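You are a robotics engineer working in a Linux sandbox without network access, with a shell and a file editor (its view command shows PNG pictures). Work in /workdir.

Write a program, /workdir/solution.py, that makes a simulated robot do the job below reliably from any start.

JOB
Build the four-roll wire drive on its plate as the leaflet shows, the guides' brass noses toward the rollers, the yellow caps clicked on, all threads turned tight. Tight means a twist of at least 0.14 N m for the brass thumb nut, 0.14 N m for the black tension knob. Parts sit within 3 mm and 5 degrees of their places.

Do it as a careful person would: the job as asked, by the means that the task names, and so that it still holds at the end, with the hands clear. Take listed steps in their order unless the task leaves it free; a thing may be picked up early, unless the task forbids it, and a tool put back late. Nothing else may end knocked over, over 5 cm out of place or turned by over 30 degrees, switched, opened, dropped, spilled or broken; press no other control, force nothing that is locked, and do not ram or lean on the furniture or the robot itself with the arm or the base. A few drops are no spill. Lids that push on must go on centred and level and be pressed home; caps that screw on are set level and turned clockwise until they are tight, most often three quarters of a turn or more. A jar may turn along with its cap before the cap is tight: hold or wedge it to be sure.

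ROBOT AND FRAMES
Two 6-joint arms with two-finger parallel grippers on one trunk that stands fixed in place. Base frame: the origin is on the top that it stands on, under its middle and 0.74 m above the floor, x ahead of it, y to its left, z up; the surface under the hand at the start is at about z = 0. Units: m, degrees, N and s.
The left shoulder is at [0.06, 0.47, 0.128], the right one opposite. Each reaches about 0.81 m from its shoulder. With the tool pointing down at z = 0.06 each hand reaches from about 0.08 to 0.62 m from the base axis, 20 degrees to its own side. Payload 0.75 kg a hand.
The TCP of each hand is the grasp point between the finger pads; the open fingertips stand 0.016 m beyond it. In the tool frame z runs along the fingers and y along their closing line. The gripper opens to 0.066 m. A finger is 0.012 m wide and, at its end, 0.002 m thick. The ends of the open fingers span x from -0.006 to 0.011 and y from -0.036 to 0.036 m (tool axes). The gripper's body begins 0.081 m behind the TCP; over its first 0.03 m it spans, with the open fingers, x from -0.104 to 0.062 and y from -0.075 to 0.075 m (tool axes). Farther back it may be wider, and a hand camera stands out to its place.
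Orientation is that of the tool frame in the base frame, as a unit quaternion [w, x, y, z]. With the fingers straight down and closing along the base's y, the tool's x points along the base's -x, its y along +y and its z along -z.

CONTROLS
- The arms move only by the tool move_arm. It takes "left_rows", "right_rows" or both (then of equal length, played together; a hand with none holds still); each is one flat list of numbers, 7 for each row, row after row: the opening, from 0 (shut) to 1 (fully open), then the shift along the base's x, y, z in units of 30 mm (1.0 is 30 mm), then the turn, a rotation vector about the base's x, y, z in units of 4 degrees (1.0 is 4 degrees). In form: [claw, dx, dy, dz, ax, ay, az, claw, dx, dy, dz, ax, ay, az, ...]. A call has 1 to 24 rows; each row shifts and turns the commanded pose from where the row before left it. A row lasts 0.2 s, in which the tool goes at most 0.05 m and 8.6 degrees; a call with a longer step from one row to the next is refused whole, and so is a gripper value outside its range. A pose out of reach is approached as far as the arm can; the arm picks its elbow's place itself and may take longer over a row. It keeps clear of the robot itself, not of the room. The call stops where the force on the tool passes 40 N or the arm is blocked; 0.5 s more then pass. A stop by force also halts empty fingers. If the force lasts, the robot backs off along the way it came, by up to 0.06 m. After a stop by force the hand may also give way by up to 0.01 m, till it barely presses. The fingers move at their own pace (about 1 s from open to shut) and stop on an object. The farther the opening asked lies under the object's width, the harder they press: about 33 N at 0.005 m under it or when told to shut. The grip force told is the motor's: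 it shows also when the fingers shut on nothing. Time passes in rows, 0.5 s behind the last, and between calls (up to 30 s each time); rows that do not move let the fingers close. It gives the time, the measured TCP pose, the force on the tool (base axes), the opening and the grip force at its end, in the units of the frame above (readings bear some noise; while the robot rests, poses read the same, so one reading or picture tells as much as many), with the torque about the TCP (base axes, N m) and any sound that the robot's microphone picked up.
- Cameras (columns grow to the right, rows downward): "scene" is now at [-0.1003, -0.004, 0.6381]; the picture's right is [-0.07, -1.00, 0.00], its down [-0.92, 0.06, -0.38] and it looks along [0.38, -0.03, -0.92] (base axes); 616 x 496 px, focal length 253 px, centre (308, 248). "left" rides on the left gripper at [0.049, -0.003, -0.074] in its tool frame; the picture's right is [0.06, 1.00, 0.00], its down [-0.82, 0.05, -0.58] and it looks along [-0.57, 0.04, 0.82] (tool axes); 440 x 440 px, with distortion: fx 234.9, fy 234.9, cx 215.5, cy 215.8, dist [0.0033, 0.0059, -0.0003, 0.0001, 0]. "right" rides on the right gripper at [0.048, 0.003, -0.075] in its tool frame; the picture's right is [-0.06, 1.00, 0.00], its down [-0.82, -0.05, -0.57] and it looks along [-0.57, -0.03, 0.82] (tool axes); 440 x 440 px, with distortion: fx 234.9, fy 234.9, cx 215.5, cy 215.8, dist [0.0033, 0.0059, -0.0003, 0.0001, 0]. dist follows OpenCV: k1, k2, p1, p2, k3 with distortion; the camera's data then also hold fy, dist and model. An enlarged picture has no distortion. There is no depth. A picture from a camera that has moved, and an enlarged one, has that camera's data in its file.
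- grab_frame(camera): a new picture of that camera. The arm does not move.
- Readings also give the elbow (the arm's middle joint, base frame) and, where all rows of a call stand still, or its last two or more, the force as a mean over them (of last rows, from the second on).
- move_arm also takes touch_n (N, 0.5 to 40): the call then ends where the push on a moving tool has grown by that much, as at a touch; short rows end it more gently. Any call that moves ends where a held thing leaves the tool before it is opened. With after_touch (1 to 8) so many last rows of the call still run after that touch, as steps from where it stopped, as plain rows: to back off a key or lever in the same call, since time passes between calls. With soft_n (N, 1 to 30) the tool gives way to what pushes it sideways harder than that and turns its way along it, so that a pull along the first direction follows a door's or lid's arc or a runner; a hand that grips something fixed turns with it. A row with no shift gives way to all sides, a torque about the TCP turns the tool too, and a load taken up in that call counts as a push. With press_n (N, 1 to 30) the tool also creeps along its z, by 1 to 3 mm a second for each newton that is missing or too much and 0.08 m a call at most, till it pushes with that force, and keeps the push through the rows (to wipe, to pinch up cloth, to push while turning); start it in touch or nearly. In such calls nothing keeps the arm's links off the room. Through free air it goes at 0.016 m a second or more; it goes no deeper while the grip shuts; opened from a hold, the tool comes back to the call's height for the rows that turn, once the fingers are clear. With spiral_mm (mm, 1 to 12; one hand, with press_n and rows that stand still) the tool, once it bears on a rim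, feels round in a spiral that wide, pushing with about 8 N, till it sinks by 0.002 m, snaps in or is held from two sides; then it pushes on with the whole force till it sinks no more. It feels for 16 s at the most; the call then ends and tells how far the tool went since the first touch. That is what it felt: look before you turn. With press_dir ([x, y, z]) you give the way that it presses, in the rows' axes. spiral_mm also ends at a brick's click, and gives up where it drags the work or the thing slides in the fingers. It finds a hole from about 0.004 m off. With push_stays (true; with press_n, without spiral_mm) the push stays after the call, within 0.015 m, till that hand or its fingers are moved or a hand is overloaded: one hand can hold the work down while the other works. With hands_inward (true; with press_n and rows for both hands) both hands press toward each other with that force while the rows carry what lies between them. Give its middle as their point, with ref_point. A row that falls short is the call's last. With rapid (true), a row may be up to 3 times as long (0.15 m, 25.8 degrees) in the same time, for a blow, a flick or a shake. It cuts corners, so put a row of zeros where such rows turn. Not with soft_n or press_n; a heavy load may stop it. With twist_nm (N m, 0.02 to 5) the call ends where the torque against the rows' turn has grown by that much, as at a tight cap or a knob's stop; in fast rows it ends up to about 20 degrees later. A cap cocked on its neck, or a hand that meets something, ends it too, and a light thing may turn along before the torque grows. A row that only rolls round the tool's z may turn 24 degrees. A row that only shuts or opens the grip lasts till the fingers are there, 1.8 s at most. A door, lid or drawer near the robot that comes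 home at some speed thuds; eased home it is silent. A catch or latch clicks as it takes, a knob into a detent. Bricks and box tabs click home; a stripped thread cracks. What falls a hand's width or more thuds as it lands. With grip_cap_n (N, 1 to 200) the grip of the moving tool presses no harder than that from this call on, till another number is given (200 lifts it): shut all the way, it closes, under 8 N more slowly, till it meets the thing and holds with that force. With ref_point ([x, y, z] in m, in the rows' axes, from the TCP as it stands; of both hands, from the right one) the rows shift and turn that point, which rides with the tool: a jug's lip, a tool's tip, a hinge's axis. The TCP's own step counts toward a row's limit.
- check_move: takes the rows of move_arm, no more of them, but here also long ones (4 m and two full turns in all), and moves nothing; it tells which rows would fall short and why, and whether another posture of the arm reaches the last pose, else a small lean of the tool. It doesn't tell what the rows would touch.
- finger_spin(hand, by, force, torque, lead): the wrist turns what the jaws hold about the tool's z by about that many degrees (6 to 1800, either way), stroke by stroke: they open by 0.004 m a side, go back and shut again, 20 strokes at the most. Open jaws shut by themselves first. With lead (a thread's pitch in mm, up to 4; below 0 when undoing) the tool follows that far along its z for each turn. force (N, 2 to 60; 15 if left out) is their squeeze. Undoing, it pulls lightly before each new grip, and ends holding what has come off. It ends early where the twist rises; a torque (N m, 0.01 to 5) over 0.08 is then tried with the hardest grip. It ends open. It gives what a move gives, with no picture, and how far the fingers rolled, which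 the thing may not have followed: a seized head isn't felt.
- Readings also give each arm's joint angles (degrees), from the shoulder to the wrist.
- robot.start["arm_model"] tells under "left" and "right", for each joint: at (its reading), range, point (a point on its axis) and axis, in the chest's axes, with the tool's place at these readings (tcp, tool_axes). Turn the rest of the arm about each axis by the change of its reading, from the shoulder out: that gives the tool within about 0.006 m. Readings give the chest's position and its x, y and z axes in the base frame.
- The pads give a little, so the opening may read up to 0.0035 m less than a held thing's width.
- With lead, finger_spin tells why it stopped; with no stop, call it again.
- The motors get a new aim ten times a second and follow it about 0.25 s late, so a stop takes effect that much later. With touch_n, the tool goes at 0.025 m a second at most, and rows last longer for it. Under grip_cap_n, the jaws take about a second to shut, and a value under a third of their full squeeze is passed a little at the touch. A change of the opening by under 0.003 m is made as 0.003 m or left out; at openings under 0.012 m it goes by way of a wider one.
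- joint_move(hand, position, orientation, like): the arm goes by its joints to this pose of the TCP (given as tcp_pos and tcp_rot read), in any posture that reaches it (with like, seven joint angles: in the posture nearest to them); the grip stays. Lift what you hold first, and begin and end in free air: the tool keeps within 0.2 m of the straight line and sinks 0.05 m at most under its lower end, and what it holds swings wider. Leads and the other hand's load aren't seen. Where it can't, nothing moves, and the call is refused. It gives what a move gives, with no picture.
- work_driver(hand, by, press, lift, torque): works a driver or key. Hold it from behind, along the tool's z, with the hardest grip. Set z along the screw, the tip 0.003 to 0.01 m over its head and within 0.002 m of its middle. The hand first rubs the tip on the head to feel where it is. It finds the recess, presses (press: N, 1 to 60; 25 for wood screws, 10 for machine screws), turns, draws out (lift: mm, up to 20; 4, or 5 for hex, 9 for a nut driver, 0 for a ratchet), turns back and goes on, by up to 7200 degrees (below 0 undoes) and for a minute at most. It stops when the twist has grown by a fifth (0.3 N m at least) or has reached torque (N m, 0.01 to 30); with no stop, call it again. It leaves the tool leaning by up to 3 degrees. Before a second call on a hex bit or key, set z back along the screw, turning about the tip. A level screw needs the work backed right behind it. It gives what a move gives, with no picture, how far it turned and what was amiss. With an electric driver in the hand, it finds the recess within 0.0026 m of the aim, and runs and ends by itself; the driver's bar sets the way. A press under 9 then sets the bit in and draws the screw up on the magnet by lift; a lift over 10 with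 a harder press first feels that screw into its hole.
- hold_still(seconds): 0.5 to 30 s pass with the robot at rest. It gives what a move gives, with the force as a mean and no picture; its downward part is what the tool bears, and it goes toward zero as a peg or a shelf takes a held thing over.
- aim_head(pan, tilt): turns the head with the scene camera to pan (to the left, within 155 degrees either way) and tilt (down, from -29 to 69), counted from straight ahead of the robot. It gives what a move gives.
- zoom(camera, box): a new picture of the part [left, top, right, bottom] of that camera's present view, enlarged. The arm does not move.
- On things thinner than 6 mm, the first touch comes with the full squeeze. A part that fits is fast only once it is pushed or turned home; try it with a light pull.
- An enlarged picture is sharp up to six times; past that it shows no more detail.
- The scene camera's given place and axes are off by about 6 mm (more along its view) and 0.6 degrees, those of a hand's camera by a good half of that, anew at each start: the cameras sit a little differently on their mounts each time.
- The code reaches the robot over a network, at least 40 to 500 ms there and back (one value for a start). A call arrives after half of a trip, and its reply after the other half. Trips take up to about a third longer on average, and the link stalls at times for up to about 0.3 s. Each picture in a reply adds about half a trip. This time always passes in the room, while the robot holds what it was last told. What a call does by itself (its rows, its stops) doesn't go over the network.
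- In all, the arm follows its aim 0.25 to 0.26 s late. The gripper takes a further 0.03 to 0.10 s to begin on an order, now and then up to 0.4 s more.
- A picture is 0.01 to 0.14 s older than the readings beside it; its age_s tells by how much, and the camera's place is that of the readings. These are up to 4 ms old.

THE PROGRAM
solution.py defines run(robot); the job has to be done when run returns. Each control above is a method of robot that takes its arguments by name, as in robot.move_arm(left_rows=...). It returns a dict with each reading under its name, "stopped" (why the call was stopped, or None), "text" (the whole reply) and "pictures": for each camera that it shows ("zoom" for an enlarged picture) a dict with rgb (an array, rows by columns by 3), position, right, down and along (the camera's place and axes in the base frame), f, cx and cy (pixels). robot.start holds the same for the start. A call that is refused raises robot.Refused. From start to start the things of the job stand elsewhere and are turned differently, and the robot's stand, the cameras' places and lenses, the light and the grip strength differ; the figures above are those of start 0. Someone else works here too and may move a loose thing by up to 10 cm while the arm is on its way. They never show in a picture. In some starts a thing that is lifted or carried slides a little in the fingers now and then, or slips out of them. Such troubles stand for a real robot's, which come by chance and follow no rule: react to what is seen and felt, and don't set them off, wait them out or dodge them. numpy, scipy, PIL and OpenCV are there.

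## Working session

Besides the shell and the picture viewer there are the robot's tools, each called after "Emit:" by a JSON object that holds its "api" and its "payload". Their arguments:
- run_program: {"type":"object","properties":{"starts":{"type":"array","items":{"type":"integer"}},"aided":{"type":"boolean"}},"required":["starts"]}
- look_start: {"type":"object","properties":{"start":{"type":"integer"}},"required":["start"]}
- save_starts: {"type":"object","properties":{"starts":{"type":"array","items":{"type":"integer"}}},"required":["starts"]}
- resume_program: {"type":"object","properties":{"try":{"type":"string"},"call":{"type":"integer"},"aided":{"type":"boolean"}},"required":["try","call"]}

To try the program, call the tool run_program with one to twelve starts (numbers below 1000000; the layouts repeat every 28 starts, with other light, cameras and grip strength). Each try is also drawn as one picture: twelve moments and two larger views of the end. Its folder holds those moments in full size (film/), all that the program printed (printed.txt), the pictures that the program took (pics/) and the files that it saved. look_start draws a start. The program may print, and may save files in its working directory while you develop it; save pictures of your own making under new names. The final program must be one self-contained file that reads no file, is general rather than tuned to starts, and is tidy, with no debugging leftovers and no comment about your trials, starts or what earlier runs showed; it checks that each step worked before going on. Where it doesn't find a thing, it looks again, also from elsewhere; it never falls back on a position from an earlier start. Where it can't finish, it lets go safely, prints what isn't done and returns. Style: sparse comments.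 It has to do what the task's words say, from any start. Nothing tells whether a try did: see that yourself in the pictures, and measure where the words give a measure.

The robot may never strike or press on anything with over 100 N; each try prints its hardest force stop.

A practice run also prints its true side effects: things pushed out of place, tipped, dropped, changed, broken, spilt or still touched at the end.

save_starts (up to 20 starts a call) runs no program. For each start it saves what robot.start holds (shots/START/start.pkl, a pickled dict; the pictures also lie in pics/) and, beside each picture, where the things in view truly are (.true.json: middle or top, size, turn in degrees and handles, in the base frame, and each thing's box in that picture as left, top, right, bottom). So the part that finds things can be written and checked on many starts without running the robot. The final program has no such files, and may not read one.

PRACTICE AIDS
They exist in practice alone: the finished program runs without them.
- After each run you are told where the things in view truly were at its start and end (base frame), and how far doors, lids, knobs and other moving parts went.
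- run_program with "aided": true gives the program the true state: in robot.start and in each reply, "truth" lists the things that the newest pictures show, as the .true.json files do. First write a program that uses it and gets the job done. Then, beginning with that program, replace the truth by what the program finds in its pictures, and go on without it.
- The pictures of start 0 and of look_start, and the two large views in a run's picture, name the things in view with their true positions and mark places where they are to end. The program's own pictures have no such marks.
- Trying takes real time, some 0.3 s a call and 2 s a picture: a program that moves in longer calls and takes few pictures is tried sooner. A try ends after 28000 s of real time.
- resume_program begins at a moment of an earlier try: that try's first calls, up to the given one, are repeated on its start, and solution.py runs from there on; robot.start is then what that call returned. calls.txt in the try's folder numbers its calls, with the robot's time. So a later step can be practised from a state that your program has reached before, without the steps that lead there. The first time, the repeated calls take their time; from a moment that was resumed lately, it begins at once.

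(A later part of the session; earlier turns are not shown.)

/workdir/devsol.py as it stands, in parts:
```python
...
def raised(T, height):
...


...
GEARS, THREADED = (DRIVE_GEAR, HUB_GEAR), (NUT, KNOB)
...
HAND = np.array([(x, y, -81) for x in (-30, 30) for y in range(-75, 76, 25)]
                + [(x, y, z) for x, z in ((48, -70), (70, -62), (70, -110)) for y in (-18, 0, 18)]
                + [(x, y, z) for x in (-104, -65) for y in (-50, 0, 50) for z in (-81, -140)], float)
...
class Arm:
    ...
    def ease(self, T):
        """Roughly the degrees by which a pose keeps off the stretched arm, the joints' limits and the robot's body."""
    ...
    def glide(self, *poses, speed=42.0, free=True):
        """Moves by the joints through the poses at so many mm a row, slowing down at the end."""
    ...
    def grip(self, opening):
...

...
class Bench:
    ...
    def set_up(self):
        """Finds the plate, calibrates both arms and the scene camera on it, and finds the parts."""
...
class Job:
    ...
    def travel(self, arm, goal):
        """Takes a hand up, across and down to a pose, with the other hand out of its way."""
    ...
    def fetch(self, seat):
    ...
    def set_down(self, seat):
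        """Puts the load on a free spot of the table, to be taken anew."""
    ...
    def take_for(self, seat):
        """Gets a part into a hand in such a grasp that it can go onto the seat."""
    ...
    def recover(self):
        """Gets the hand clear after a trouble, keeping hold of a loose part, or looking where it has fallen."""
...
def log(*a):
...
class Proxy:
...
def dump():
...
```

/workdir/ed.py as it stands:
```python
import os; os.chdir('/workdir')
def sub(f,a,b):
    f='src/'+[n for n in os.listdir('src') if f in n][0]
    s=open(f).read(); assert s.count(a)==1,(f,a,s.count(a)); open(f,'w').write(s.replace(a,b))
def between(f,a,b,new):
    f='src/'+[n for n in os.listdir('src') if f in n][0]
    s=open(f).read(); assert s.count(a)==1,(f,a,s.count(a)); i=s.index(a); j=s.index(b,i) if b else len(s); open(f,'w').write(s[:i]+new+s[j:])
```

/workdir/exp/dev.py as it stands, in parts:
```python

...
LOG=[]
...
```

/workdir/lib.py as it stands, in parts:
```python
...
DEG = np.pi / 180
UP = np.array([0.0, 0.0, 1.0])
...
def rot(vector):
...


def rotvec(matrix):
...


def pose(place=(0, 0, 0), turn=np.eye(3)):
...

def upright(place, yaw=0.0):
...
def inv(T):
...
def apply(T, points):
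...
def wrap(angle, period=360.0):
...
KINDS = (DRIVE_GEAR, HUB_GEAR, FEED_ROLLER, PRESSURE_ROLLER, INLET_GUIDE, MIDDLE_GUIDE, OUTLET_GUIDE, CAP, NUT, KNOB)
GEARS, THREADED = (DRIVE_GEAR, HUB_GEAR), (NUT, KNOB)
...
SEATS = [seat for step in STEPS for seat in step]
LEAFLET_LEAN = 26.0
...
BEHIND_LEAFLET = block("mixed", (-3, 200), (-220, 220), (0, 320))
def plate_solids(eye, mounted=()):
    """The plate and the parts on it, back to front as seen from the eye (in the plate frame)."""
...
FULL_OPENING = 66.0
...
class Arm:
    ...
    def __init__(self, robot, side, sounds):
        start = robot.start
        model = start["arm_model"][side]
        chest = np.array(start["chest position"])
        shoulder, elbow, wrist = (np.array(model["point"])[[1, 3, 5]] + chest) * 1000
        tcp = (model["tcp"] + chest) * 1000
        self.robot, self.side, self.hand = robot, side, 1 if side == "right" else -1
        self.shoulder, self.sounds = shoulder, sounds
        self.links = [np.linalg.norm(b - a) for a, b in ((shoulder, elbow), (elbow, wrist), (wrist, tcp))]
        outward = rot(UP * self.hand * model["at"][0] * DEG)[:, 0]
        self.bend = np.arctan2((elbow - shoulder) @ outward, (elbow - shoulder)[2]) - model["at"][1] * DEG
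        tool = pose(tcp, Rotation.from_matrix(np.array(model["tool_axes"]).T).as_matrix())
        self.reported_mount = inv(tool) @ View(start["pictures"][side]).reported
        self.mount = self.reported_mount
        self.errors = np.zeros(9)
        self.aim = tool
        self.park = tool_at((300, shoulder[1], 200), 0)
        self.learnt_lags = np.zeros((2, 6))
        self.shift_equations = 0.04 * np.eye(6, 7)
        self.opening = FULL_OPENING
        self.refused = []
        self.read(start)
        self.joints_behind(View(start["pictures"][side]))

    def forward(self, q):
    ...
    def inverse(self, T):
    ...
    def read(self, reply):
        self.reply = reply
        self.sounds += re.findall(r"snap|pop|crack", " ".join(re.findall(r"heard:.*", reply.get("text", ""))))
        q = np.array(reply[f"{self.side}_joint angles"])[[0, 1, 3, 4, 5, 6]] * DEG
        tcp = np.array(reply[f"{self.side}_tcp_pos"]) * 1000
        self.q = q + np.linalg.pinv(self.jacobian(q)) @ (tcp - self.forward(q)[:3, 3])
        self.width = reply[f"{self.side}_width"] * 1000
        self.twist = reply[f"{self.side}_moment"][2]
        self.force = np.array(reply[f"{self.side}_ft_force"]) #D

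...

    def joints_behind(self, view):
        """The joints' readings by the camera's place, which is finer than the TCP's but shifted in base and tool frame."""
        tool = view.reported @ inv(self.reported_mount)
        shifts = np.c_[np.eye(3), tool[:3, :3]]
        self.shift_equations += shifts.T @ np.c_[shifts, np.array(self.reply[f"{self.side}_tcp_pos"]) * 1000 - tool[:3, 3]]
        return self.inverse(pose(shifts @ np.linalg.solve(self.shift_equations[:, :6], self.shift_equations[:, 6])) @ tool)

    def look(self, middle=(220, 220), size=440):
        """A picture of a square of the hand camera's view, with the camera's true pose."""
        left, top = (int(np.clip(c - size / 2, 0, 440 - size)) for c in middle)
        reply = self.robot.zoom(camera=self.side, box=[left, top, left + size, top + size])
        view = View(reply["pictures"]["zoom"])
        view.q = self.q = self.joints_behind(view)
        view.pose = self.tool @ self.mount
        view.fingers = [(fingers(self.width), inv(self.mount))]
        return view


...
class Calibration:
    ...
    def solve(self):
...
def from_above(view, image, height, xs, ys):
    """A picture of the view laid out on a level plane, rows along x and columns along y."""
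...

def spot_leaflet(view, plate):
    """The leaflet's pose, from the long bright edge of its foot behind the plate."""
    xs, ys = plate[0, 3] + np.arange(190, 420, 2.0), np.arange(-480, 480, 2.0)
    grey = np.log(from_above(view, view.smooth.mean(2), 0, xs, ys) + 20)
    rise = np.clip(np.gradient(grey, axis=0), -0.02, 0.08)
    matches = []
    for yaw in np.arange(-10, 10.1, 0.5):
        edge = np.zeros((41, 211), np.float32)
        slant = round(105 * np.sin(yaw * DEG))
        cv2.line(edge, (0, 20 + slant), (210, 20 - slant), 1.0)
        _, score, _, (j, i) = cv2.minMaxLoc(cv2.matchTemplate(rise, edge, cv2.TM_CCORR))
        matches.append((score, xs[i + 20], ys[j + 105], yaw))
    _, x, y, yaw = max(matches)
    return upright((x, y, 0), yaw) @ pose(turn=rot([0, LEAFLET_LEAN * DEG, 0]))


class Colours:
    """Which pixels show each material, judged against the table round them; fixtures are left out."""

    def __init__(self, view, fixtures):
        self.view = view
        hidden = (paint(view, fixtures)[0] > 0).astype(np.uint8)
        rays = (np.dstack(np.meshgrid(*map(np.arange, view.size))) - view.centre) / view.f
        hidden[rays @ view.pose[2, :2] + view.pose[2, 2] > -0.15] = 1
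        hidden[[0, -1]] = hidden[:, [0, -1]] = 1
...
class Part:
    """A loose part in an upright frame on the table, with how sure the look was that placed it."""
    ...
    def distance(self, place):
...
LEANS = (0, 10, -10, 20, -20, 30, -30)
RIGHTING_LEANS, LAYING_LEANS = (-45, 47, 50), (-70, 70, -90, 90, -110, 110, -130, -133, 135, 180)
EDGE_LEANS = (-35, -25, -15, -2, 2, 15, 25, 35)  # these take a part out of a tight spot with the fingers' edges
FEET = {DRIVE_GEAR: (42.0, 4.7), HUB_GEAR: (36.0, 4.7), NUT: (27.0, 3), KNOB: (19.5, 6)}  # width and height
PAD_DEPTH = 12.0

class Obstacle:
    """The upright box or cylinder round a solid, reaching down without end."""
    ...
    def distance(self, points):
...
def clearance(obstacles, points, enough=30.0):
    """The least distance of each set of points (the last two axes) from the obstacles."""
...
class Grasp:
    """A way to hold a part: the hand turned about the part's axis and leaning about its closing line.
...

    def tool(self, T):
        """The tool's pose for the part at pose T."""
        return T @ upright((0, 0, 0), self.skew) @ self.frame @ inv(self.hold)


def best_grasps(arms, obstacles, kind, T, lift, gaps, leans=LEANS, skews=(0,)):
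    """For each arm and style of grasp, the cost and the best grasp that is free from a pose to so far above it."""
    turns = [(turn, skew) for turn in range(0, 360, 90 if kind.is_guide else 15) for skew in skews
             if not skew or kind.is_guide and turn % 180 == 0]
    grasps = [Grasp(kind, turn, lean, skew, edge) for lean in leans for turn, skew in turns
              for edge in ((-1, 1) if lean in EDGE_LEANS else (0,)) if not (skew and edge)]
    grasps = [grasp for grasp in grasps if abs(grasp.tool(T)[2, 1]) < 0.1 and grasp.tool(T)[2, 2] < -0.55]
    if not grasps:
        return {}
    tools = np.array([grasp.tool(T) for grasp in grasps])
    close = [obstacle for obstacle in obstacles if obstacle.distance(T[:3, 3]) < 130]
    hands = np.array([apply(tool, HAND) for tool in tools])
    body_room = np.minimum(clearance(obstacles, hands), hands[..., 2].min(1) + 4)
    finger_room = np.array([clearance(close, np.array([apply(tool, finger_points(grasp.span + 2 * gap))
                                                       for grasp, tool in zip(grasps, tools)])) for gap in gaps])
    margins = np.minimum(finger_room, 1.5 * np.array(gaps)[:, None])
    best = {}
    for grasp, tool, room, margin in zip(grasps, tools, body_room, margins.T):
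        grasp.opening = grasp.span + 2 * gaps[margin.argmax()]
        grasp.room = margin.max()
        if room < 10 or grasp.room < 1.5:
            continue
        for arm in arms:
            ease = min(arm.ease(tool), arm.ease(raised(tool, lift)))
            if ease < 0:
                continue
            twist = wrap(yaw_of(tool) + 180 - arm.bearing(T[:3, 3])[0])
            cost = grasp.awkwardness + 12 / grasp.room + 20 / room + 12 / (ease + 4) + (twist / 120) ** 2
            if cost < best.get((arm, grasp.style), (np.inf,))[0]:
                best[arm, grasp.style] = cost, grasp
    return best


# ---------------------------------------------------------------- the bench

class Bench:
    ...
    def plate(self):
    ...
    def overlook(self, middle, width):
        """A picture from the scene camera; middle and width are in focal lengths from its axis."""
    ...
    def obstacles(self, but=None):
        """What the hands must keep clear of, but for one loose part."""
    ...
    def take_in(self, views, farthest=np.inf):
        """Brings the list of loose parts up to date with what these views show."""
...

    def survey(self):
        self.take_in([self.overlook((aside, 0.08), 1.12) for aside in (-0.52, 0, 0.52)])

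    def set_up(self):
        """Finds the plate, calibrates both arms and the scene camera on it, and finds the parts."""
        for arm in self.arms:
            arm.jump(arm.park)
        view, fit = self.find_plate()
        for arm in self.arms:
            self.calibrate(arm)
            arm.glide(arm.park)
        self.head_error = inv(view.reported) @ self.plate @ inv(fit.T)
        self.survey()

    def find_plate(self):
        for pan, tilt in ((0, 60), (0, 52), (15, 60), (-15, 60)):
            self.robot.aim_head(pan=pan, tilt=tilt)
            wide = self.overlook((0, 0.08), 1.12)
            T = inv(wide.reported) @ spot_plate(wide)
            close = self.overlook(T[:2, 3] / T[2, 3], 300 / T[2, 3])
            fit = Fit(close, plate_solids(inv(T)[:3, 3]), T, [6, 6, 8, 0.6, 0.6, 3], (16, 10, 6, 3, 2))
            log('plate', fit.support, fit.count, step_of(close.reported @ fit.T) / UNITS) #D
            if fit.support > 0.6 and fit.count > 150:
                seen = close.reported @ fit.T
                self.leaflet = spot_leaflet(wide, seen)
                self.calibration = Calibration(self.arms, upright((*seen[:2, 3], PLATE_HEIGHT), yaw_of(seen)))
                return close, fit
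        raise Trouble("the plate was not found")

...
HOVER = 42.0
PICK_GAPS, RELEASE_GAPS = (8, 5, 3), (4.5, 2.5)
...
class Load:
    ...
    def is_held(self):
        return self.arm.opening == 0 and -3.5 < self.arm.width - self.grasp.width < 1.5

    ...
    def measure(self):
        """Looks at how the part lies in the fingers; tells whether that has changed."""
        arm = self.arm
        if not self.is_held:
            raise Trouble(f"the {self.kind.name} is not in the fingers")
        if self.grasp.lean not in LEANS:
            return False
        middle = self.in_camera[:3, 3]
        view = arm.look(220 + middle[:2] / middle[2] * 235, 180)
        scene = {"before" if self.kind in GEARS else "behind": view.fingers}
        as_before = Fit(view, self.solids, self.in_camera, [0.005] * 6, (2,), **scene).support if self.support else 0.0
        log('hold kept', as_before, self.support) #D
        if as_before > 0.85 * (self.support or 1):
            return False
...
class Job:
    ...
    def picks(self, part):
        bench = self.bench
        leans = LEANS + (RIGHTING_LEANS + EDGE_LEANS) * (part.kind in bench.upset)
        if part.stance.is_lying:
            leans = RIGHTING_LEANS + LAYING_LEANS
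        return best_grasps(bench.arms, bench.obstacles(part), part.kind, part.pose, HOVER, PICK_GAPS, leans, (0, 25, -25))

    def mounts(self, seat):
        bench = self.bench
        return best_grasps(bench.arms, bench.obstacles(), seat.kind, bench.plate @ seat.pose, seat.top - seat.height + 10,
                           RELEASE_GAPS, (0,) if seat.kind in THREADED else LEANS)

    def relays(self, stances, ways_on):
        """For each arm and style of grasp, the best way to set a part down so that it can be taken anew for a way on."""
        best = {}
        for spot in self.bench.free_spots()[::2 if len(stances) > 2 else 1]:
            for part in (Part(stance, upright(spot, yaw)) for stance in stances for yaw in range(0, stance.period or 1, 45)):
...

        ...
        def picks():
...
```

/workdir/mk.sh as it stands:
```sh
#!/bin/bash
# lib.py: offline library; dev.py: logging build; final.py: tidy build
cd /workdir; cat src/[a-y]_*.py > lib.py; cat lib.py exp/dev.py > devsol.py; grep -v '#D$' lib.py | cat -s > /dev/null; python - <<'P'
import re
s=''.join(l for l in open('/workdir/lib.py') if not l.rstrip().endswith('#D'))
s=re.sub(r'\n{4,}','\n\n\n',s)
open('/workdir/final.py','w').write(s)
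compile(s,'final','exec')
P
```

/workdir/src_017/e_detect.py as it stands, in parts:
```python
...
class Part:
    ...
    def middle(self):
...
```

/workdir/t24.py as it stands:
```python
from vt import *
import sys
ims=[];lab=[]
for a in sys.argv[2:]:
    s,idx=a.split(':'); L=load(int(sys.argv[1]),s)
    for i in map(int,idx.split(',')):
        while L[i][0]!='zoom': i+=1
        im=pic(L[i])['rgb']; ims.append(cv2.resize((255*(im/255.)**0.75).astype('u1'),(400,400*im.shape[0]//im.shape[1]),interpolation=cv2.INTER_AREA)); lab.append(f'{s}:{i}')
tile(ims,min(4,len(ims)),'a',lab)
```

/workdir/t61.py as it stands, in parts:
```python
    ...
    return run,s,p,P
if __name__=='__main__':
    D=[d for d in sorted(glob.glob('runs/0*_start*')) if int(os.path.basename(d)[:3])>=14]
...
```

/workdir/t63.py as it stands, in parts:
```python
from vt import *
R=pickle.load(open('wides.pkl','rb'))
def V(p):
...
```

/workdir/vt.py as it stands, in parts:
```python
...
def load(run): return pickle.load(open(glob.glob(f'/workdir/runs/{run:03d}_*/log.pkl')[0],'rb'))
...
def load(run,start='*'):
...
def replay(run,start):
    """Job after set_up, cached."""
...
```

```bash
cd /workdir && cp -r src src_033 && python - <<'E'
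from ed import *
between('arm','    def joints_behind','    def look','''    def joints_behind(self, view):
        """The joints' readings by the camera's pose, which is finer than the TCP's but offset in base and tool frame."""
        tool = view.reported @ inv(self.reported_mount)
        offsets = np.c_[np.eye(3), tool[:3, :3]]
        shift, turn = (self.as_read - tool)[:3, 3], rotvec(self.as_read[:3, :3] @ tool[:3, :3].T)
        self.offset_equations += offsets.T @ np.c_[offsets, shift, turn]
        shift, turn = (offsets @ np.linalg.solve(self.offset_equations[:, :6], self.offset_equations[:, 6:])).T
        return self.inverse(pose(tool[:3, 3] + shift, rot(turn) @ tool[:3, :3]))

''')
sub('arm','self.shift_equations = 0.04 * np.eye(6, 7)','self.offset_equations = 0.04 * np.eye(6, 8)')
sub('arm','''        self.width = reply''','''        self.as_read = self.forward(self.q)
        self.width = reply''')
between('detect','def spot_leaflet','class Colours','''def spot_leaflet(view, plate):
    """The leaflet's pose, from the outline of its warm hue against the table behind the plate."""
    xs, ys = plate[0, 3] + np.arange(120, 380, 2.0), np.arange(-480, 480, 2.0)
    warmth = np.log(from_above(view, view.smooth, 0, xs, ys) + 5) @ np.float32([1, -1, 0])
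    warmth = np.clip(warmth - np.median(warmth), 0, 0.05)
    matches = []
    for yaw in np.arange(-10, 10.1, 0.5):
        sheet = np.zeros((61, 241), np.float32)
        corners = apply(upright((30, 120, 0), yaw), [(0, -105, 0), (0, 105, 0), (50, 115, 0), (50, -115, 0)])
        cv2.fillConvexPoly(sheet, np.round(corners[:, 1::-1]).astype(np.int32), 1.0)
        _, score, _, (j, i) = cv2.minMaxLoc(cv2.matchTemplate(warmth, sheet, cv2.TM_CCOEFF_NORMED))
        matches.append((score, xs[i + 30], ys[j + 120], yaw))
    _, x, y, yaw = max(matches)
    return upright((x, y, 0), yaw) @ pose(turn=rot([0, LEAFLET_LEAN * DEG, 0]))


''')
sub('bench','''                self.leaflet = spot_leaflet(wide, seen)
''','')
sub('bench','''inv(fit.T)
        self.survey()''','''inv(fit.T)
        self.leaflet = spot_leaflet(self.overlook((0, 0), 1.12), self.plate)
        log('leaflet', self.leaflet[:2, 3], self.plate[:2, 3]) #D
        self.survey()''')
E
./mk.sh; python t64.py | grep rms
```

```text
38 left 150 rms [0.02 0.02 0.05 0.03 0.09 0.03 0.24 0.28 0.19 0.1  0.07 0.07]
38 right 132 rms [0.02 0.03 0.06 0.04 0.08 0.04 0.2  0.25 0.25 0.08 0.07 0.06]
45 left 203 rms [0.02 0.03 0.05 0.04 0.07 0.04 0.22 0.2  0.19 0.07 0.06 0.07]
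47 left 149 rms [0.02 0.03 0.05 0.03 0.06 0.03 0.16 0.18 0.16 0.07 0.05 0.07]
36 left 150 rms [0.02 0.03 0.04 0.03 0.05 0.04 0.16 0.19 0.16 0.08 0.07 0.08]
```

```bash
cd /workdir && python - <<'E'
from ed import *
sub('bench','''        self.leaflet = spot_leaflet(self.overlook((0, 0), 1.12), self.plate)
        log('leaflet', self.leaflet[:2, 3], self.plate[:2, 3]) #D
        self.survey()''','''        views = self.overviews()
        self.leaflet = spot_leaflet(views[1], self.plate)
        log('leaflet', self.leaflet[:2, 3], self.plate[:2, 3]) #D
        self.take_in(views)''')
sub('bench','''    def survey(self):
        self.take_in([self.overlook((aside, 0.08), 1.12) for aside in (-0.52, 0, 0.52)])
''','''    def overviews(self):
        return [self.overlook((aside, 0.08), 1.12) for aside in (-0.52, 0, 0.52)]

    def survey(self):
        self.take_in(self.overviews())
''')
between('grasp','''    def tool(self, T):
        """The tool's pose for the part''','''    grasps = [grasp for grasp in grasps if abs''','''    def tool(self, T):
        """The tool's pose for the part at pose T."""
        return T @ upright((0, 0, 0), self.skew) @ self.frame @ inv(self.hold)

    def suits(self, width):
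        return -3.5 < width - self.width < 1.5


class EndGrasp(Grasp):
    """A fallen part taken between its ends, which only serves to lay it down elsewhere."""

    def __init__(self, stance, turn, lean, edge):
        super().__init__(stance.kind, 0, lean, 0, edge)
        turned = upright((0, 0, 0), turn)
        extent = apply(inv(turned), np.concatenate([corners for corners, _ in stance.solids]))[:, 1]
        self.width = self.span = np.ptp(extent)
        self.frame = inv(stance.rest) @ turned @ pose((0, extent.min() + self.width / 2, 6.5 + abs(lean) / 15))
        self.style = (stance, turn, lean, edge)
        self.awkwardness += 8 + abs(wrap(turn - 90, 180)) / 4
        self.is_in_sight = False

    def suits(self, width):
        return 6 < width < self.width + 3


def side_grasps(kind, leans, skews=(0,)):
    turns = [(turn, skew) for turn in range(0, 360, 90 if kind.is_guide else 15) for skew in skews
             if not skew or kind.is_guide and turn % 180 == 0]
    return [Grasp(kind, turn, lean, skew, edge) for lean in leans for turn, skew in turns
            for edge in ((-1, 1) if lean in EDGE_LEANS else (0,)) if not (skew and edge)]


def end_grasps(stance):
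    return [EndGrasp(stance, turn + skew, lean, edge) for turn in (90, 270) for skew in (0, -20, 20)
            for lean, edge in ((0, 0), (15, 0), (-15, 0), (30, 0), (-30, 0), (25, 1), (-25, -1), (25, -1), (-25, 1))]


def best_grasps(arms, obstacles, grasps, T, lift, gaps):
    """For each arm and style of grasp, the cost and the best grasp that is free from a pose to so far above it."""
''')
sub('grasp','''        self.opening = FULL_OPENING
''','''        self.opening, self.is_in_sight = FULL_OPENING, lean in LEANS
''')
between('job','''        leans = LEANS + (RIGHTING''','''    def relays''','''        if part.stance.is_lying:
            grasps = side_grasps(part.kind, RIGHTING_LEANS + LAYING_LEANS, SKEWS) + end_grasps(part.stance) * bool(part.stance.period)
        else:
            grasps = side_grasps(part.kind, LEANS + (RIGHTING_LEANS + EDGE_LEANS) * (part.kind in bench.upset), SKEWS)
        return best_grasps(bench.arms, bench.obstacles(part), grasps, part.pose, HOVER, PICK_GAPS)

    def mounts(self, seat):
        bench, grasps = self.bench, side_grasps(seat.kind, (0,) if seat.kind in THREADED else LEANS)
        return best_grasps(bench.arms, bench.obstacles(), grasps, bench.plate @ seat.pose, seat.top - seat.height + 10,
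                           RELEASE_GAPS)

''')
sub('grasp','PAD_DEPTH = 12.0','SKEWS = (0, 25, -25)\nPAD_DEPTH = 12.0')
sub('job','-3.5 < self.arm.width - self.grasp.width < 1.5','self.grasp.suits(self.arm.width)')
sub('job','if self.grasp.lean not in LEANS:','if not self.grasp.is_in_sight:')
E
./mk.sh; cat > t65.py <<'E'
from vt import *
import os,re
from multiprocessing import Pool
def f(a):
    run,s=a
    try: L,j=replay(run,s)
    except Exception as e: print(a,repr(e)); return None
    b=j.bench; j.robot=b.robot=None; b.lens=None
    for arm in b.arms: arm.robot=None; arm.reply=None
    class C: pass
    pl=b.plate.copy(); b.calibration=None
    return s,j,pl
if __name__=='__main__':
    W=pickle.load(open('wides.pkl','rb')); best={}
    for s,(run,_,_,_) in W.items():
        if run>=best.get(s%28,(0,))[0]: best[s%28]=(run,s)
    R=[r for r in Pool(2).map(f,sorted(best.values())) if r]
    pickle.dump(R,open('benches.pkl','wb')); print(len(R))
E
time python t65.py
```

```text
28
real	1m45.041s
user	3m1.897s
sys	0m3.541s
```

```bash
cd /workdir && cat > t66.py <<'E'
from vt import *
import sys,types
from multiprocessing import Pool
B=pickle.load(open('benches.pkl','rb'))
def setup(k):
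    s,j,pl=B[k]; j.bench.calibration=types.SimpleNamespace(plate=pl); return s,j
def go(k):
    s,j=setup(k); b=j.bench; allp=list(b.parts); rng=np.random.default_rng(s); out=[]; first=[]
    fixed=[Obstacle(plate_solids(UP)[i][0],b.plate) for i in (0,1,4)]+[Obstacle(c,np.eye(4)) for c,_ in b.stands]+[Obstacle(BEHIND_LEAFLET[0],b.leaflet)]
    for kind in KINDS:
        n=[i for i,x in enumerate(SEATS) if x.kind is kind][-1]; b.mounted=SEATS[:n]
        rest=[p for p in allp if p.kind not in {x.kind for x in SEATS[:n+1]}]; b.parts=rest
        for p in [p for p in allp if p.kind is kind]:
            b.upset=set(); P=j.picks(p); b.upset={kind}
            if len(P)<2: first.append((kind.name,p.middle[:2].round().tolist(),len(P),len(j.picks(p))))
            ob=fixed+[Obstacle(c,q.frame) for q in rest if q.distance(p.middle)<120 for c,_ in q.stance.solids]
            for _ in range(int(sys.argv[1])):
                st=kind.standing if rng.random()<0.4 or not kind.lying else kind.lying[rng.integers(len(kind.lying))]
                while True:
                    part=Part(st,upright((*(p.middle[:2]+rng.normal(0,16,2)),0),rng.uniform(0,360)))
                    if clearance(ob,apply(part.frame,np.concatenate([c for c,_ in st.solids])))>0: break
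                P=j.picks(part); side=any(type(g) is Grasp for _,g in P.values())
                out.append((k,KINDS.index(kind),([kind.standing]+kind.lying).index(st),part.frame,side,bool(P)))
    return s,len(allp),first,out
if __name__=='__main__':
    # unpickled kinds are copies
    for s,j,pl in B:
        for p in j.bench.parts: p.kind=[k for k in KINDS if k.name==p.kind.name][0]; p.stance=p.kind.standing
    O=[]
    for s,n,first,out in Pool(2).imap(go,range(len(B))):
        O+=out; print(s,n,first or '',sum(not o[4] for o in out),sum(not o[5] for o in out),len(out),end=' | ')
    pickle.dump(O,open('drops.pkl','wb'))
    print('\nno side',np.mean([not o[4] for o in O]),'none',np.mean([not o[5] for o in O]))
    print(Counter((KINDS[o[1]].name,o[2]) for o in O if not o[5]))
E
time python t66.py 6
```

```text
Still running in the background as job /tmp/bash_jobs.1000/03556018c821 (pid 10631).
```

```bash
cat /tmp/bash_jobs.1000/03556018c821/std*
```

```text
real	11m2.475s
user	21m28.781s
sys	0m22.423s
0 18  0 0 108 | 20 17  1 0 102 | 22 18  4 1 108 | 23 18  3 0 108 | 25 17  2 1 102 | 26 18  0 0 108 | 27 18  3 0 108 | 49 19  0 0 114 | 24 18  2 0 108 | 29 18  3 2 108 | 30 18  4 3 108 | 31 18  0 0 108 | 32 18  0 0 108 | 33 18  4 0 108 | 34 18  2 0 108 | 43 18  2 0 108 | 35 19  3 1 114 | 36 18  1 0 108 | 37 18  2 0 108 | 38 18  5 2 108 | 39 18  3 0 108 | 40 18  2 1 108 | 41 20  3 1 120 | 42 18 [('orange outlet guide', [131.0, 60.0], 0, 6), ('yellow axle cap', [123.0, -7.0], 0, 4)] 7 2 108 | 44 18  0 0 108 | 45 19  4 1 114 | 46 18  1 1 108 | 47 18  3 2 108 | 
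no side 0.0210387902695595 none 0.005917159763313609
Counter({('black hub gear', 1): 4, ('black tension knob', 1): 3, ('black hub gear', 2): 2, ('black hub gear', 3): 2, ('white middle guide', 3): 1, ('brass thumb nut', 2): 1, ('yellow axle cap', 1): 1, ('blue inlet guide', 3): 1, ('yellow axle cap', 2): 1, ('yellow axle cap', 0): 1, ('green pressure roller', 0): 1})
```

```bash
cd /workdir && cat exp/dev.py | head -60; cat > exp/ends.py <<'E'

def run(robot):
    robot=Proxy(robot)
    try:
        j=Job(robot); b=j.bench; b.set_up()
        for seat in [SEATS[k] for k in (0,1,2,10,14,16)]:
          try:
            j.tried.clear(); b.upset.clear()
            j.fetch(seat); arm=j.arm
            T=raised(arm.tool,62-arm.tool[2,3])
            a=62 if seat.kind in GEARS else 50
            opts=[T@pose(turn=rot(np.array(v)*DEG)) for v in ((a,0,0),(-a,0,0))]
            opts=[raised(o,max(0,12-clearance(b.obstacles(),apply(o,HAND)),12-apply(o,HAND)[:,2].min())) for o in opts]
            arm.glide(raised(T,40),max(opts,key=lambda o:min(arm.ease(o),5)-o[2,3]/50))
            j.load=None; arm.grip(60); arm.glide(raised(T,90))
            b.upset.add(seat.kind); j.travel(arm,arm.park); b.survey()
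            log('TIPPED',seat.name,[(([seat.kind.standing]+seat.kind.lying).index(p.stance),p.middle,round(p.score,2)) for p in b.parts if p.kind is seat.kind])
            pk=j.picks
            ly=[p.middle for p in b.parts if p.kind is seat.kind and p.stance.is_lying and p.stance.period]
            if not ly: continue
            keep=[p.middle for p in b.parts if p.kind is seat.kind and not p.stance.is_lying]
            j.picks=lambda p:{} if any(p.distance(m)<15 for m in keep) else {k:v for k,v in pk(p).items() if p.distance(ly[0])>15 or type(v[1]) is EndGrasp}
            for attempt in range(3):
                try:
                    if attempt: j.recover()
                    j.take_for(seat); log('RIGHTED',seat.name); break
                except Trouble as t: log('TROUBLE',t)
            j.picks=pk
            if j.load: j.set_down(seat)
          except Trouble as t: log('TROUBLE outer',t); j.recover()
        log('DONE')
    except Exception: log(traceback.format_exc())
    finally: dump()
E
cat devsol.py exp/ends.py > solution.py
```

```text
import pickle, time, traceback
np.set_printoptions(suppress=True,precision=2,linewidth=250)
LOG=[]
_LOGF=open('dev.txt','w')
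def log(*a):
    print(f'[{len(LOG)-1} {LOG[-1][2].get("clock",0) if LOG else 0:.0f}]',*[round(float(x),2) if isinstance(x,(float,np.floating)) else x for x in a],file=_LOGF,flush=True)
class Proxy:
    def __init__(s,r): s._r=r; s.start=r.start; s.Refused=r.Refused; LOG.append(('start',{},r.start))
    def __getattr__(s,n):
        def f(**k):
            r=getattr(s._r,n)(**k); LOG.append((n,k,r))
            extra=[l for l in r['text'].split('\n') if not l.startswith(('clock','left_','right_','chest','head pan','left joints allow','right joints allow','stops so far')) ] if n not in('zoom','grab_frame','check_move') else []
            if extra: log('TEXT',n,extra)
            return r
        return f
def dump():
    for n,k,r in LOG:
        for p in r.get('pictures',{}).values():
            if 'rgb' in p: p['png']=cv2.imencode('.png',p.pop('rgb'))[1]
    pickle.dump(LOG,open('log.pkl','wb'))
```

Emit:
{"api": "run_program", "payload": {"starts": [3,5,9], "aided": true}}

```text
start 3: the program ran to its end; ended at 640 s after 210 calls; force stops 0; side effects: none; picture: runs/034_start3/film.png
truly, at the start (base frame, m): cream drive gear middle [0.226, 0.314, 0.011], turned 77.0 degrees; black hub gear middle [0.16, 0.033, 0.011], turned -80.0 degrees; red feed roller middle [0.065, -0.306, 0.006], turned -117.0 degrees; black hub gear middle [0.394, 0.085, 0.011], turned -167.0 degrees; red feed roller middle [0.167, -0.373, 0.006], turned 144.0 degrees; black hub gear middle [0.327, 0.237, 0.011], turned 73.0 degrees; green pressure roller middle [0.061, -0.204, 0.006], turned 20.0 degrees; black hub gear middle [0.243, 0.504, 0.011], turned -4.0 degrees; green pressure roller middle [0.264, -0.16, 0.006], turned -161.0 degrees; blue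 inlet guide middle [0.152, 0.189, 0.016], turned 144.0 degrees; white middle guide middle [0.283, 0.345, 0.016], turned -109.0 degrees; orange outlet guide middle [0.171, 0.282, 0.016], turned -72.0 degrees; brass thumb nut middle [0.454, -0.293, 0.015], turned 14.0 degrees; brass thumb nut middle [0.238, -0.273, 0.015], turned -144.0 degrees; yellow axle cap middle [0.45, 0.13, 0.007], turned 43.0 degrees; yellow axle cap middle [0.168, -0.126, 0.007], turned -73.0 degrees
truly, at the end (base frame, m): cream drive gear middle [0.208, 0.303, 0.011], turned 89.0 degrees; black hub gear middle [0.16, 0.033, 0.011], turned -80.0 degrees; red feed roller middle [0.065, -0.306, 0.006], turned -117.0 degrees; black hub gear middle [0.394, 0.085, 0.011], turned -167.0 degrees; red feed roller middle [0.167, -0.373, 0.006], turned 144.0 degrees; black hub gear middle [0.29, 0.204, 0.011], turned 62.0 degrees; green pressure roller middle [0.061, -0.204, 0.006], turned 20.0 degrees; blue inlet guide middle [0.086, 0.149, 0.016], turned -46.0 degrees; white middle guide middle [0.283, 0.345, 0.016], turned -110.0 degrees; orange outlet guide middle [0.171, 0.282, 0.016], turned -72.0 degrees; brass thumb nut middle [0.45, -0.288, 0.015], turned 15.0 degrees; brass thumb nut middle [0.238, -0.273, 0.015], turned -144.0 degrees; yellow axle cap middle [0.45, 0.13, 0.007], turned 43.0 degrees; yellow axle cap middle [0.168, -0.126, 0.007], turned -73.0 degrees; black tension knob middle [0.126, -0.045, 0.016], turned -65.0 degrees; black tension knob middle [0.298, -0.338, 0.016], turned 106.0 degrees

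start 5: the program ran to its end; ended at 1337 s after 363 calls; force stops 0; side effects: none; picture: runs/034_start5/film.png
truly, at the start (base frame, m): cream drive gear middle [0.125, 0.114, 0.011], turned -102.0 degrees; black hub gear middle [0.416, 0.295, 0.011], turned -123.0 degrees; red feed roller middle [0.41, -0.14, 0.006], turned -151.0 degrees; black hub gear middle [0.241, 0.216, 0.011], turned -80.0 degrees; red feed roller middle [0.456, -0.031, 0.006], turned 19.0 degrees; black hub gear middle [0.429, 0.396, 0.011], turned 145.0 degrees; green pressure roller middle [0.291, -0.164, 0.006], turned 121.0 degrees; black hub gear middle [0.341, 0.156, 0.011], turned 121.0 degrees; green pressure roller middle [0.174, -0.02, 0.006], turned 159.0 degrees; blue inlet guide middle [0.027, 0.093, 0.016], turned -153.0 degrees; white middle guide middle [0.103, 0.303, 0.016], turned -1.0 degrees; orange outlet guide middle [0.12, 0.209, 0.016], turned -9.0 degrees; brass thumb nut middle [0.304, -0.384, 0.015], turned -164.0 degrees; brass thumb nut middle [0.209, -0.146, 0.015], turned 115.0 degrees; yellow axle cap middle [0.32, -0.265, 0.007], turned 86.0 degrees; yellow axle cap middle [0.35, -0.383, 0.007], turned 0.0 degrees
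truly, at the end (base frame, m): cream drive gear middle [0.13, 0.1, 0.011], turned -107.0 degrees; black hub gear middle [0.416, 0.295, 0.011], turned -123.0 degrees; red feed roller middle [0.41, -0.14, 0.006], turned -151.0 degrees; black hub gear middle [0.23, 0.205, 0.015], turned 48.0 degrees; red feed roller middle [0.456, -0.031, 0.006], turned 19.0 degrees; black hub gear middle [0.131, -0.165, 0.011], turned -106.0 degrees; green pressure roller middle [0.291, -0.164, 0.006], turned 121.0 degrees; black hub gear middle [0.341, 0.156, 0.011], turned 121.0 degrees; green pressure roller middle [0.174, -0.02, 0.006], turned 159.0 degrees; blue inlet guide middle [0.146, 0.026, 0.016], turned -90.0 degrees; white middle guide middle [0.103, 0.303, 0.016], turned -1.0 degrees; orange outlet guide middle [0.12, 0.209, 0.016], turned -9.0 degrees; brass thumb nut middle [0.304, -0.384, 0.015], turned -164.0 degrees; brass thumb nut middle [0.398, 0.107, 0.015], turned -169.0 degrees; yellow axle cap middle [0.32, -0.265, 0.007], turned 86.0 degrees; yellow axle cap middle [0.35, -0.383, 0.007], turned 0.0 degrees

start 9: the program ran to its end; ended at 2155 s after 609 calls; force stops 0; side effects: none; picture: runs/034_start9/film.png
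truly, at the start (base frame, m): cream drive gear middle [0.202, -0.085, 0.011], turned 62.0 degrees; black hub gear middle [0.07, 0.295, 0.011], turned 90.0 degrees; red feed roller middle [0.273, -0.168, 0.006], turned 81.0 degrees; black hub gear middle [0.388, 0.231, 0.011], turned 48.0 degrees; red feed roller middle [0.446, -0.281, 0.006], turned -12.0 degrees; black hub gear middle [0.51, 0.188, 0.011], turned -2.0 degrees; green pressure roller middle [0.449, -0.034, 0.006], turned 14.0 degrees; green pressure roller middle [0.135, -0.209, 0.006], turned 144.0 degrees; blue inlet guide middle [0.25, 0.471, 0.016], turned 55.0 degrees; orange outlet guide middle [0.184, 0.064, 0.016], turned -105.0 degrees; brass thumb nut middle [0.298, -0.321, 0.015], turned -104.0 degrees; brass thumb nut middle [0.514, -0.099, 0.015], turned -21.0 degrees; yellow axle cap middle [0.224, 0.118, 0.007], turned 56.0 degrees; yellow axle cap middle [0.36, -0.207, 0.007], turned 87.0 degrees; black tension knob middle [0.344, 0.318, 0.016], turned -65.0 degrees; black tension knob middle [0.427, -0.157, 0.016], turned -130.0 degrees
truly, at the end (base frame, m): cream drive gear middle [0.21, -0.077, 0.011], turned 17.0 degrees; black hub gear middle [0.07, 0.295, 0.011], turned 90.0 degrees; red feed roller middle [0.273, -0.168, 0.006], turned 81.0 degrees; black hub gear middle [0.347, 0.217, 0.011], turned 60.0 degrees; red feed roller middle [0.446, -0.281, 0.006], turned -12.0 degrees; black hub gear middle [0.51, 0.188, 0.011], turned -2.0 degrees; green pressure roller middle [0.449, -0.034, 0.006], turned 14.0 degrees; black hub gear middle [0.52, 0.368, 0.011], turned -124.0 degrees; green pressure roller middle [0.135, -0.209, 0.006], turned 144.0 degrees; blue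 inlet guide middle [0.119, 0.181, 0.016], turned -44.0 degrees; white middle guide middle [0.581, 0.262, 0.016], turned 67.0 degrees; orange outlet guide middle [0.184, 0.064, 0.016], turned -105.0 degrees; brass thumb nut middle [0.304, -0.335, 0.015], turned -103.0 degrees; brass thumb nut middle [0.514, -0.099, 0.015], turned -21.0 degrees; yellow axle cap middle [0.224, 0.118, 0.007], turned 56.0 degrees; yellow axle cap middle [0.36, -0.207, 0.007], turned 87.0 degrees
```

```bash
cd /workdir && cp final.py solution.py; for s in 3 5 9; do echo == $s; grep -E 'TIPPED|RIGHTED|TROUBLE|RELAY|gripped|Error|UNSEEN' runs/034_start$s/dev.txt | sed 's/np.float64//g; s/array//g; s/  */ /g' | cut -c1-170 | head -48; done
```

```text
== 3
[32 60] gripped 20.9 32.9
[41 0] TIPPED cream drive gear (front) [(0, ([212.03, 305.06, 10.9 ]), (0.74))]
[48 89] gripped 21.3 32.3
[57 0] TIPPED black hub gear (front left) [(0, ([245.81, 506.55, 10.85]), (0.94)), (0, ([166.85, 34.43, 10.89]), (0.94)), (0, ([399.49, 88.66, 10.88]), (0.94)), (0, ([316
[63 120] gripped 20.9 32.7
[72 0] TIPPED black hub gear (front right) [(0, ([245.8 , 506.43, 10.86]), (0.95)), (0, ([166.82, 34.34, 10.88]), (0.94)), (0, ([399.53, 88.67, 10.88]), (0.94)), (0, ([29
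[80 156] gripped 12.5 33.0
[90 0] TIPPED blue inlet guide (left) [(5, ([237.41, 252.02, 6.66]), (0.89))]
[96 244] gripped 31.2 32.8
[97 246] RELAY left [150. 165. 6.69] True 0 0
[111 337] gripped 21.3 33.1
[112 339] RELAY left [195. 195. 16.] False 270 50
[126 379] gripped 12.5 33.5
[128 0] RIGHTED blue inlet guide (left)
[128 0] RELAY left [ 90. 150. 16.] False 0 10
[143 419] gripped 22.8 32.8
[152 0] TIPPED brass thumb nut (front left) [(0, ([ 247.97, -271.65, 14.46]), (0.87)), (0, ([ 458.56, -284.18, 14.49]), (0.85))]
[159 449] gripped 27.4 32.8
[168 0] TIPPED black tension knob (left) [(0, ([ 308.42, -335.18, 15.96]), (0.91)), (1, ([ 53.99, 244.08, 13.76]), (0.85))]
[174 520] gripped 31.2 33.0
[175 521] RELAY left [ 90. 225. 13.7] True 0 0
[187 583] gripped 27.4 33.4
[188 585] RELAY left [135. 90. 16.] False 330 47
[201 621] gripped 27.0 33.1
[203 0] RIGHTED black tension knob (left)
[203 0] RELAY left [135. -45. 16.] False 300 0
== 5
[33 64] gripped 20.5 22.8
[36 68] TROUBLE outer the left arm did not get there: stopped in row 4 (left hand): the held thing left the tool; the commanded pose is now the measured one
[50 92] gripped 20.9 22.9
[59 0] TIPPED black hub gear (front left) [(0, ([244.68, 214.77, 10.86]), (0.94)), (0, ([418.03, 294.51, 10.86]), (0.9)), (0, ([343.67, 155.45, 10.87]), (0.86)), (2, ([42
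[67 129] gripped 21.3 22.5
[76 0] TIPPED black hub gear (front right) [(0, ([418.07, 294.56, 10.87]), (0.9)), (0, ([343.56, 155.13, 10.87]), (0.87)), (2, ([426.61, 337.4 , 10.85]), (0.81)), (3, ([2
[78 0] UNSEEN black hub gear [426.61 337.4 21.75] 0.81
[84 0] UNSEEN black hub gear [428.68 336.6 21.61] 0.76
[90 0] UNSEEN black hub gear [428.7 336.61 21.8 ] 0.75
[103 363] gripped 35.3 23.0
[104 365] RELAY left [ 90. 150. 18.92] True 0 -130
[122 438] gripped 20.9 23.1
[123 440] RELAY right [ 90. -195. 10.9] False 75 -45
[136 478] gripped 21.3 22.8
[138 0] RIGHTED black hub gear (front right)
[138 0] RELAY right [ 135. -165. 10.9] False 75 0
[157 520] gripped 12.5 22.9
[170 0] TIPPED blue inlet guide (left) [(5, ([ 65.02, 114.08, 6.71]), (0.83))]
[177 626] gripped 31.2 22.8
[178 628] RELAY left [ 90. -120. 6.69] True 0 15
[194 718] gripped 21.7 22.7
[195 720] RELAY right [ 195. -225. 16.] False 270 50
[213 774] gripped 12.5 23.5
[215 0] RIGHTED blue inlet guide (left)
[215 0] RELAY right [150. 30. 16.] False 180 10
[229 818] gripped 22.8 23.5
[238 0] TIPPED brass thumb nut (front left) [(0, ([ 308.34, -385.37, 14.47]), (0.85)), (1, ([ 233.63, -152.43, 13.48]), (0.86))]
[244 890] gripped 28.9 22.8
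[245 892] RELAY right [ 210. -150. 13.52] True 0 0
[247 0] RELAY right [150. -75. 13.52] True 0 0
[261 993] gripped 22.8 23.0
[262 995] RELAY right [165. 165. 14.5] False 30 50
[278 1042] gripped 22.8 22.6
[280 0] RIGHTED brass thumb nut (front left)
[280 0] RELAY left [405. 105. 14.5] False 315 0
[294 1076] gripped 27.4 22.9
[303 0] TIPPED black tension knob (left) [(0, ([ 69.21, -320.26, 15.98]), (0.95)), (1, ([318.68, 344.61, 13.67]), (0.71))]
[312 1180] gripped 31.2 23.1
[313 1182] RELAY left [ 210. -150. 13.7] True 0 15
[333 1264] gripped 27.4 22.3
[334 1266] RELAY right [105. -30. 16.] False 120 47
[354 1314] gripped 27.7 23.0
[356 0] RIGHTED black tension knob (left)
[356 0] RELAY left [165. 165. 16.] False 285 0
== 9
[33 61] gripped 20.5 33.3
[42 0] TIPPED cream drive gear (front) [(0, ([209.28, -78.83, 10.86]), (0.8))]
[50 94] gripped 20.9 33.0
[59 0] TIPPED black hub gear (front left) [(0, ([ 75.17, 295.9 , 10.88]), (0.95)), (0, ([535.15, 414.07, 10.88]), (0.93)), (0, ([512.53, 180.6 , 10.88]), (0.93)), (0, ([3
[65 126] gripped 20.9 33.3
[74 0] TIPPED black hub gear (front right) [(0, ([ 75.44, 296. , 10.88]), (0.94)), (0, ([351.03, 212.79, 10.88]), (0.93)), (0, ([512.49, 180.58, 10.88]), (0.93)), (3, ([5
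[146 0] TROUBLE no black hub gear was found within reach
[172 0] UNSEEN black hub gear [473.01 80.02 19.02] 0.47
[314 0] TROUBLE the hand did not get over the black hub gear
[497 0] TROUBLE no black hub gear was found within reach
[507 1741] gripped 12.3 32.9
[516 0] TIPPED blue inlet guide (left) [(1, ([218.61, 473.62, 6.65]), (0.88))]
[526 1855] TROUBLE the left arm did not get there: out of reach
[537 1925] gripped 36.3 33.2
[538 1927] RELAY left [ 90. 135. 6.69] True 0 -30
[552 2018] gripped 21.3 33.2
[553 2020] RELAY left [165. 150. 16.] False 90 50
[567 2063] gripped 12.3 32.9
[569 0] RIGHTED blue inlet guide (left)
[569 0] RELAY left [120. 180. 16.] False 0 -10
[584 2113] gripped 22.7 32.9
[593 0] TIPPED brass thumb nut (front left) [(0, ([ 513.07, -105.83, 14.47]), (0.83)), (0, ([ 299.51, -338.77, 14.46]), (0.86))]
[600 2142] gripped 27.3 32.6
[609 0] TIPPED black tension knob (left) [(0, ([ 423.54, -162.69, 15.95]), (0.91))]
```

```bash
cd /workdir && grep -E 'hub gear' runs/034_start9/dev.txt | awk -F'[][ ]+' '$2>=59 && $2<200' | grep -vE '\[ ?7[45]\.|\[35[01]|\[51[0-3]\.[0-9]* +1[78]' | sed 's/  */ /g' | cut -c1-150 | head -36; echo; grep -E 'hub gear|at part' runs/034_start5/dev.txt | awk -F'[][ ]+' '$2>=76 && $2<104' | grep -v '\[34[0-9]\.\|TIPPED'| sed 's/  */ /g' | cut -c1-150 | head -30; python t24.py 34 5:78,84,90,96 9:80,83,86,172
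```

```text
[59 0] found black hub gear [535.15 414.07 -0.02] 0 0.93 [0.9 1. 0. ]
[59 0] plan black hub gear (front right) left [535.15 414.07 -0.02] pick 0 0 12.0 38.0
[61 0] found black hub gear [535.42 414.84 -0.07] 0 0.86 [0.92 0.75 0. ]
[61 0] plan black hub gear (front right) left [535.42 414.84 -0.07] pick 0 0 12.0 38.0
[74 0] found black hub gear LYING [520.5 361.14 0.01] -120 0.8 [0.89 0.74 0. ]
[74 0] plan black hub gear (front right) left [516.01 353.33 21.44] pick 0 0 12.0 50.96
[76 0] found black hub gear LYING [525.61 361.36 -0.12] 0 0.81 [0.92 0.7 0. ]
[80 0] found black hub gear LYING [524.42 360.16 -0.05] 0 0.74 [0.68 1. 0. ]
[86 0] found black hub gear LYING [508.04 163.91 0.07] 101 0.74 [0.83 0.69 0. ]
[86 0] plan black hub gear (front right) left [505.9 174.7 18.99] pick 180 90 12.0 52.0
[90 0] found black hub gear LYING [473.76 87.58 0.03] -107 0.53 [0.74 0.81 0. ]
[94 0] found black hub gear LYING [520.22 361.11 0.01] -119 0.82 [0.91 0.76 0. ]
[94 0] plan black hub gear (front right) left [515.82 353.24 21.44] pick 0 0 12.0 50.96
[96 0] found black hub gear LYING [525.76 361.47 -0.37] 0 0.8 [0.92 0.69 0. ]
[100 0] found black hub gear LYING [524.57 360.09 -0.04] 0 0.75 [0.69 1. 0. ]
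[134 0] found black hub gear LYING [520.11 373.86 -0.02] -76 0.7 [0.82 0.68 0. ]
[134 0] found black hub gear [533.3 356.79 0.01] 0 0.58 [0.54 0.9 0. ]
[146 0] TROUBLE no black hub gear was found within reach
[152 0] found black hub gear LYING [520.72 361.19 -0.05] -120 0.79 [0.89 0.71 0. ]
[152 0] plan black hub gear (front right) left [516.24 353.36 21.39] pick 0 0 12.0 50.96
[155 0] found black hub gear LYING [525.64 361.51 -0.12] 0 0.8 [0.92 0.7 0. ]
[159 0] found black hub gear LYING [524.53 360.1 -0.04] 0 0.76 [0.7 1. 0. ]
[165 0] found black hub gear LYING [507.93 164.02 0.08] 102 0.75 [0.84 0.68 0. ]
[165 0] plan black hub gear (front right) left [505.62 174.77 19. ] pick 180 90 12.0 52.0
[169 0] found black hub gear LYING [478.01 89.81 0.1 ] -117 0.47 [0.58 0.72 0. ]
[169 0] plan black hub gear (front right) left [473.01 80.02 19.02] pick 180 47 6.16 38.0
[172 0] UNSEEN black hub gear [473.01 80.02 19.02] 0.47
[176 0] found black hub gear LYING [520.3 361.14 0.01] -120 0.81 [0.89 0.79 0. ]
[176 0] plan black hub gear (front right) left [515.84 353.31 21.44] pick 0 0 12.0 50.96
[178 0] found black hub gear LYING [525.5 361.56 -0.2 ] 0 0.8 [0.91 0.7 0. ]
[182 0] found black hub gear LYING [524.61 360.14 -0.04] 0 0.75 [0.69 1. 0. ]
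[188 0] found black hub gear LYING [508.52 164.55 0.04] 102 0.72 [0.83 0.63 0. ]
[188 0] plan black hub gear (front right) left [506.2 175.3 18.96] pick 180 90 12.0 52.0
[196 0] found black hub gear LYING [524.54 360.14 -0.03] 0 0.75 [0.69 1. 0. ]

[76 0] found black hub gear [418.07 294.56 -0.03] 0 0.9 [0.86 1. 0. ]
[76 0] found black hub gear LYING [426.61 337.4 -0.05] 0 0.81 [0.79 0.98 0. ]
[76 0] found black hub gear LYING [232.58 203.09 -0.01] 47 0.69 [0.69 0.8 0. ]
[76 0] plan black hub gear (front right) left [426.61 337.4 21.75] pick 315 135 12.0 52.0
[78 0] found black hub gear [420.96 297.71 0.08] 0 0.67 [0.63 0.75 0. ]
[78 0] UNSEEN black hub gear [426.61 337.4 21.75] 0.81
[78 0] plan black hub gear (front right) left [426.61 337.4 21.75] pick 90 135 12.0 52.0
[81 0] found black hub gear LYING [428.68 336.6 -0.19] 0 0.76 [0.84 0.71 0. ]
[81 0] found black hub gear [420.31 293.99 -0.09] 0 0.64 [0.64 0.63 0. ]
[81 0] plan black hub gear (front right) left [428.68 336.6 21.61] pick 315 135 12.0 52.0
[84 0] found black hub gear [420.97 297.69 0.06] 0 0.65 [0.61 0.74 0. ]
[84 0] UNSEEN black hub gear [428.68 336.6 21.61] 0.76
[84 0] plan black hub gear (front right) left [428.68 336.6 21.61] pick 90 135 12.0 52.0
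[87 0] found black hub gear LYING [428.7 336.61 -0. ] 0 0.75 [0.83 0.7 0. ]
[87 0] found black hub gear LYING [422.7 294.58 -0. ] 0 0.6 [0.66 0.58 0. ]
[87 0] plan black hub gear (front right) left [428.7 336.61 21.8 ] pick 300 135 12.0 52.0
[90 0] found black hub gear [420.89 297.6 0.27] 0 0.71 [0.69 0.75 0. ]
[90 0] UNSEEN black hub gear [428.7 336.61 21.8 ] 0.75
[90 0] plan black hub gear (front right) left [428.7 336.61 21.8 ] pick 90 -130 12.0 52.0
[93 0] found black hub gear [420.82 298.72 0. ] 0 0.61 [0.6 0.63 0. ]
[93 0] found black hub gear LYING [429.96 340.84 -0.03] 0 0.42 [0.42 0.48 0. ]
[96 0] found black hub gear [419.48 294.52 -0.3 ] 0 0.78 [0.9 0.68 0. ]
[96 0] found black hub gear LYING [428.25 338.02 -0.08] 0 0.52 [0.72 0.89 0. ]
[96 0] plan black hub gear (front right) left [428.25 338.02 21.72] pick 90 -130 12.0 52.0
[99 0] found black hub gear [420.92 299.14 -0.09] 0 0.61 [0.59 0.65 0. ]
[99 0] found black hub gear LYING [430.08 341.63 0.53] 0 0.44 [0.43 0.52 0. ]
[99 0] plan black hub gear (front right) left [430.08 341.63 22.33] pick 90 -130 12.0 52.0
[101 0] at part 0.62 0.89 [429.93 340.21 -1.06] [-0.15 -1.43 -1.59]
```

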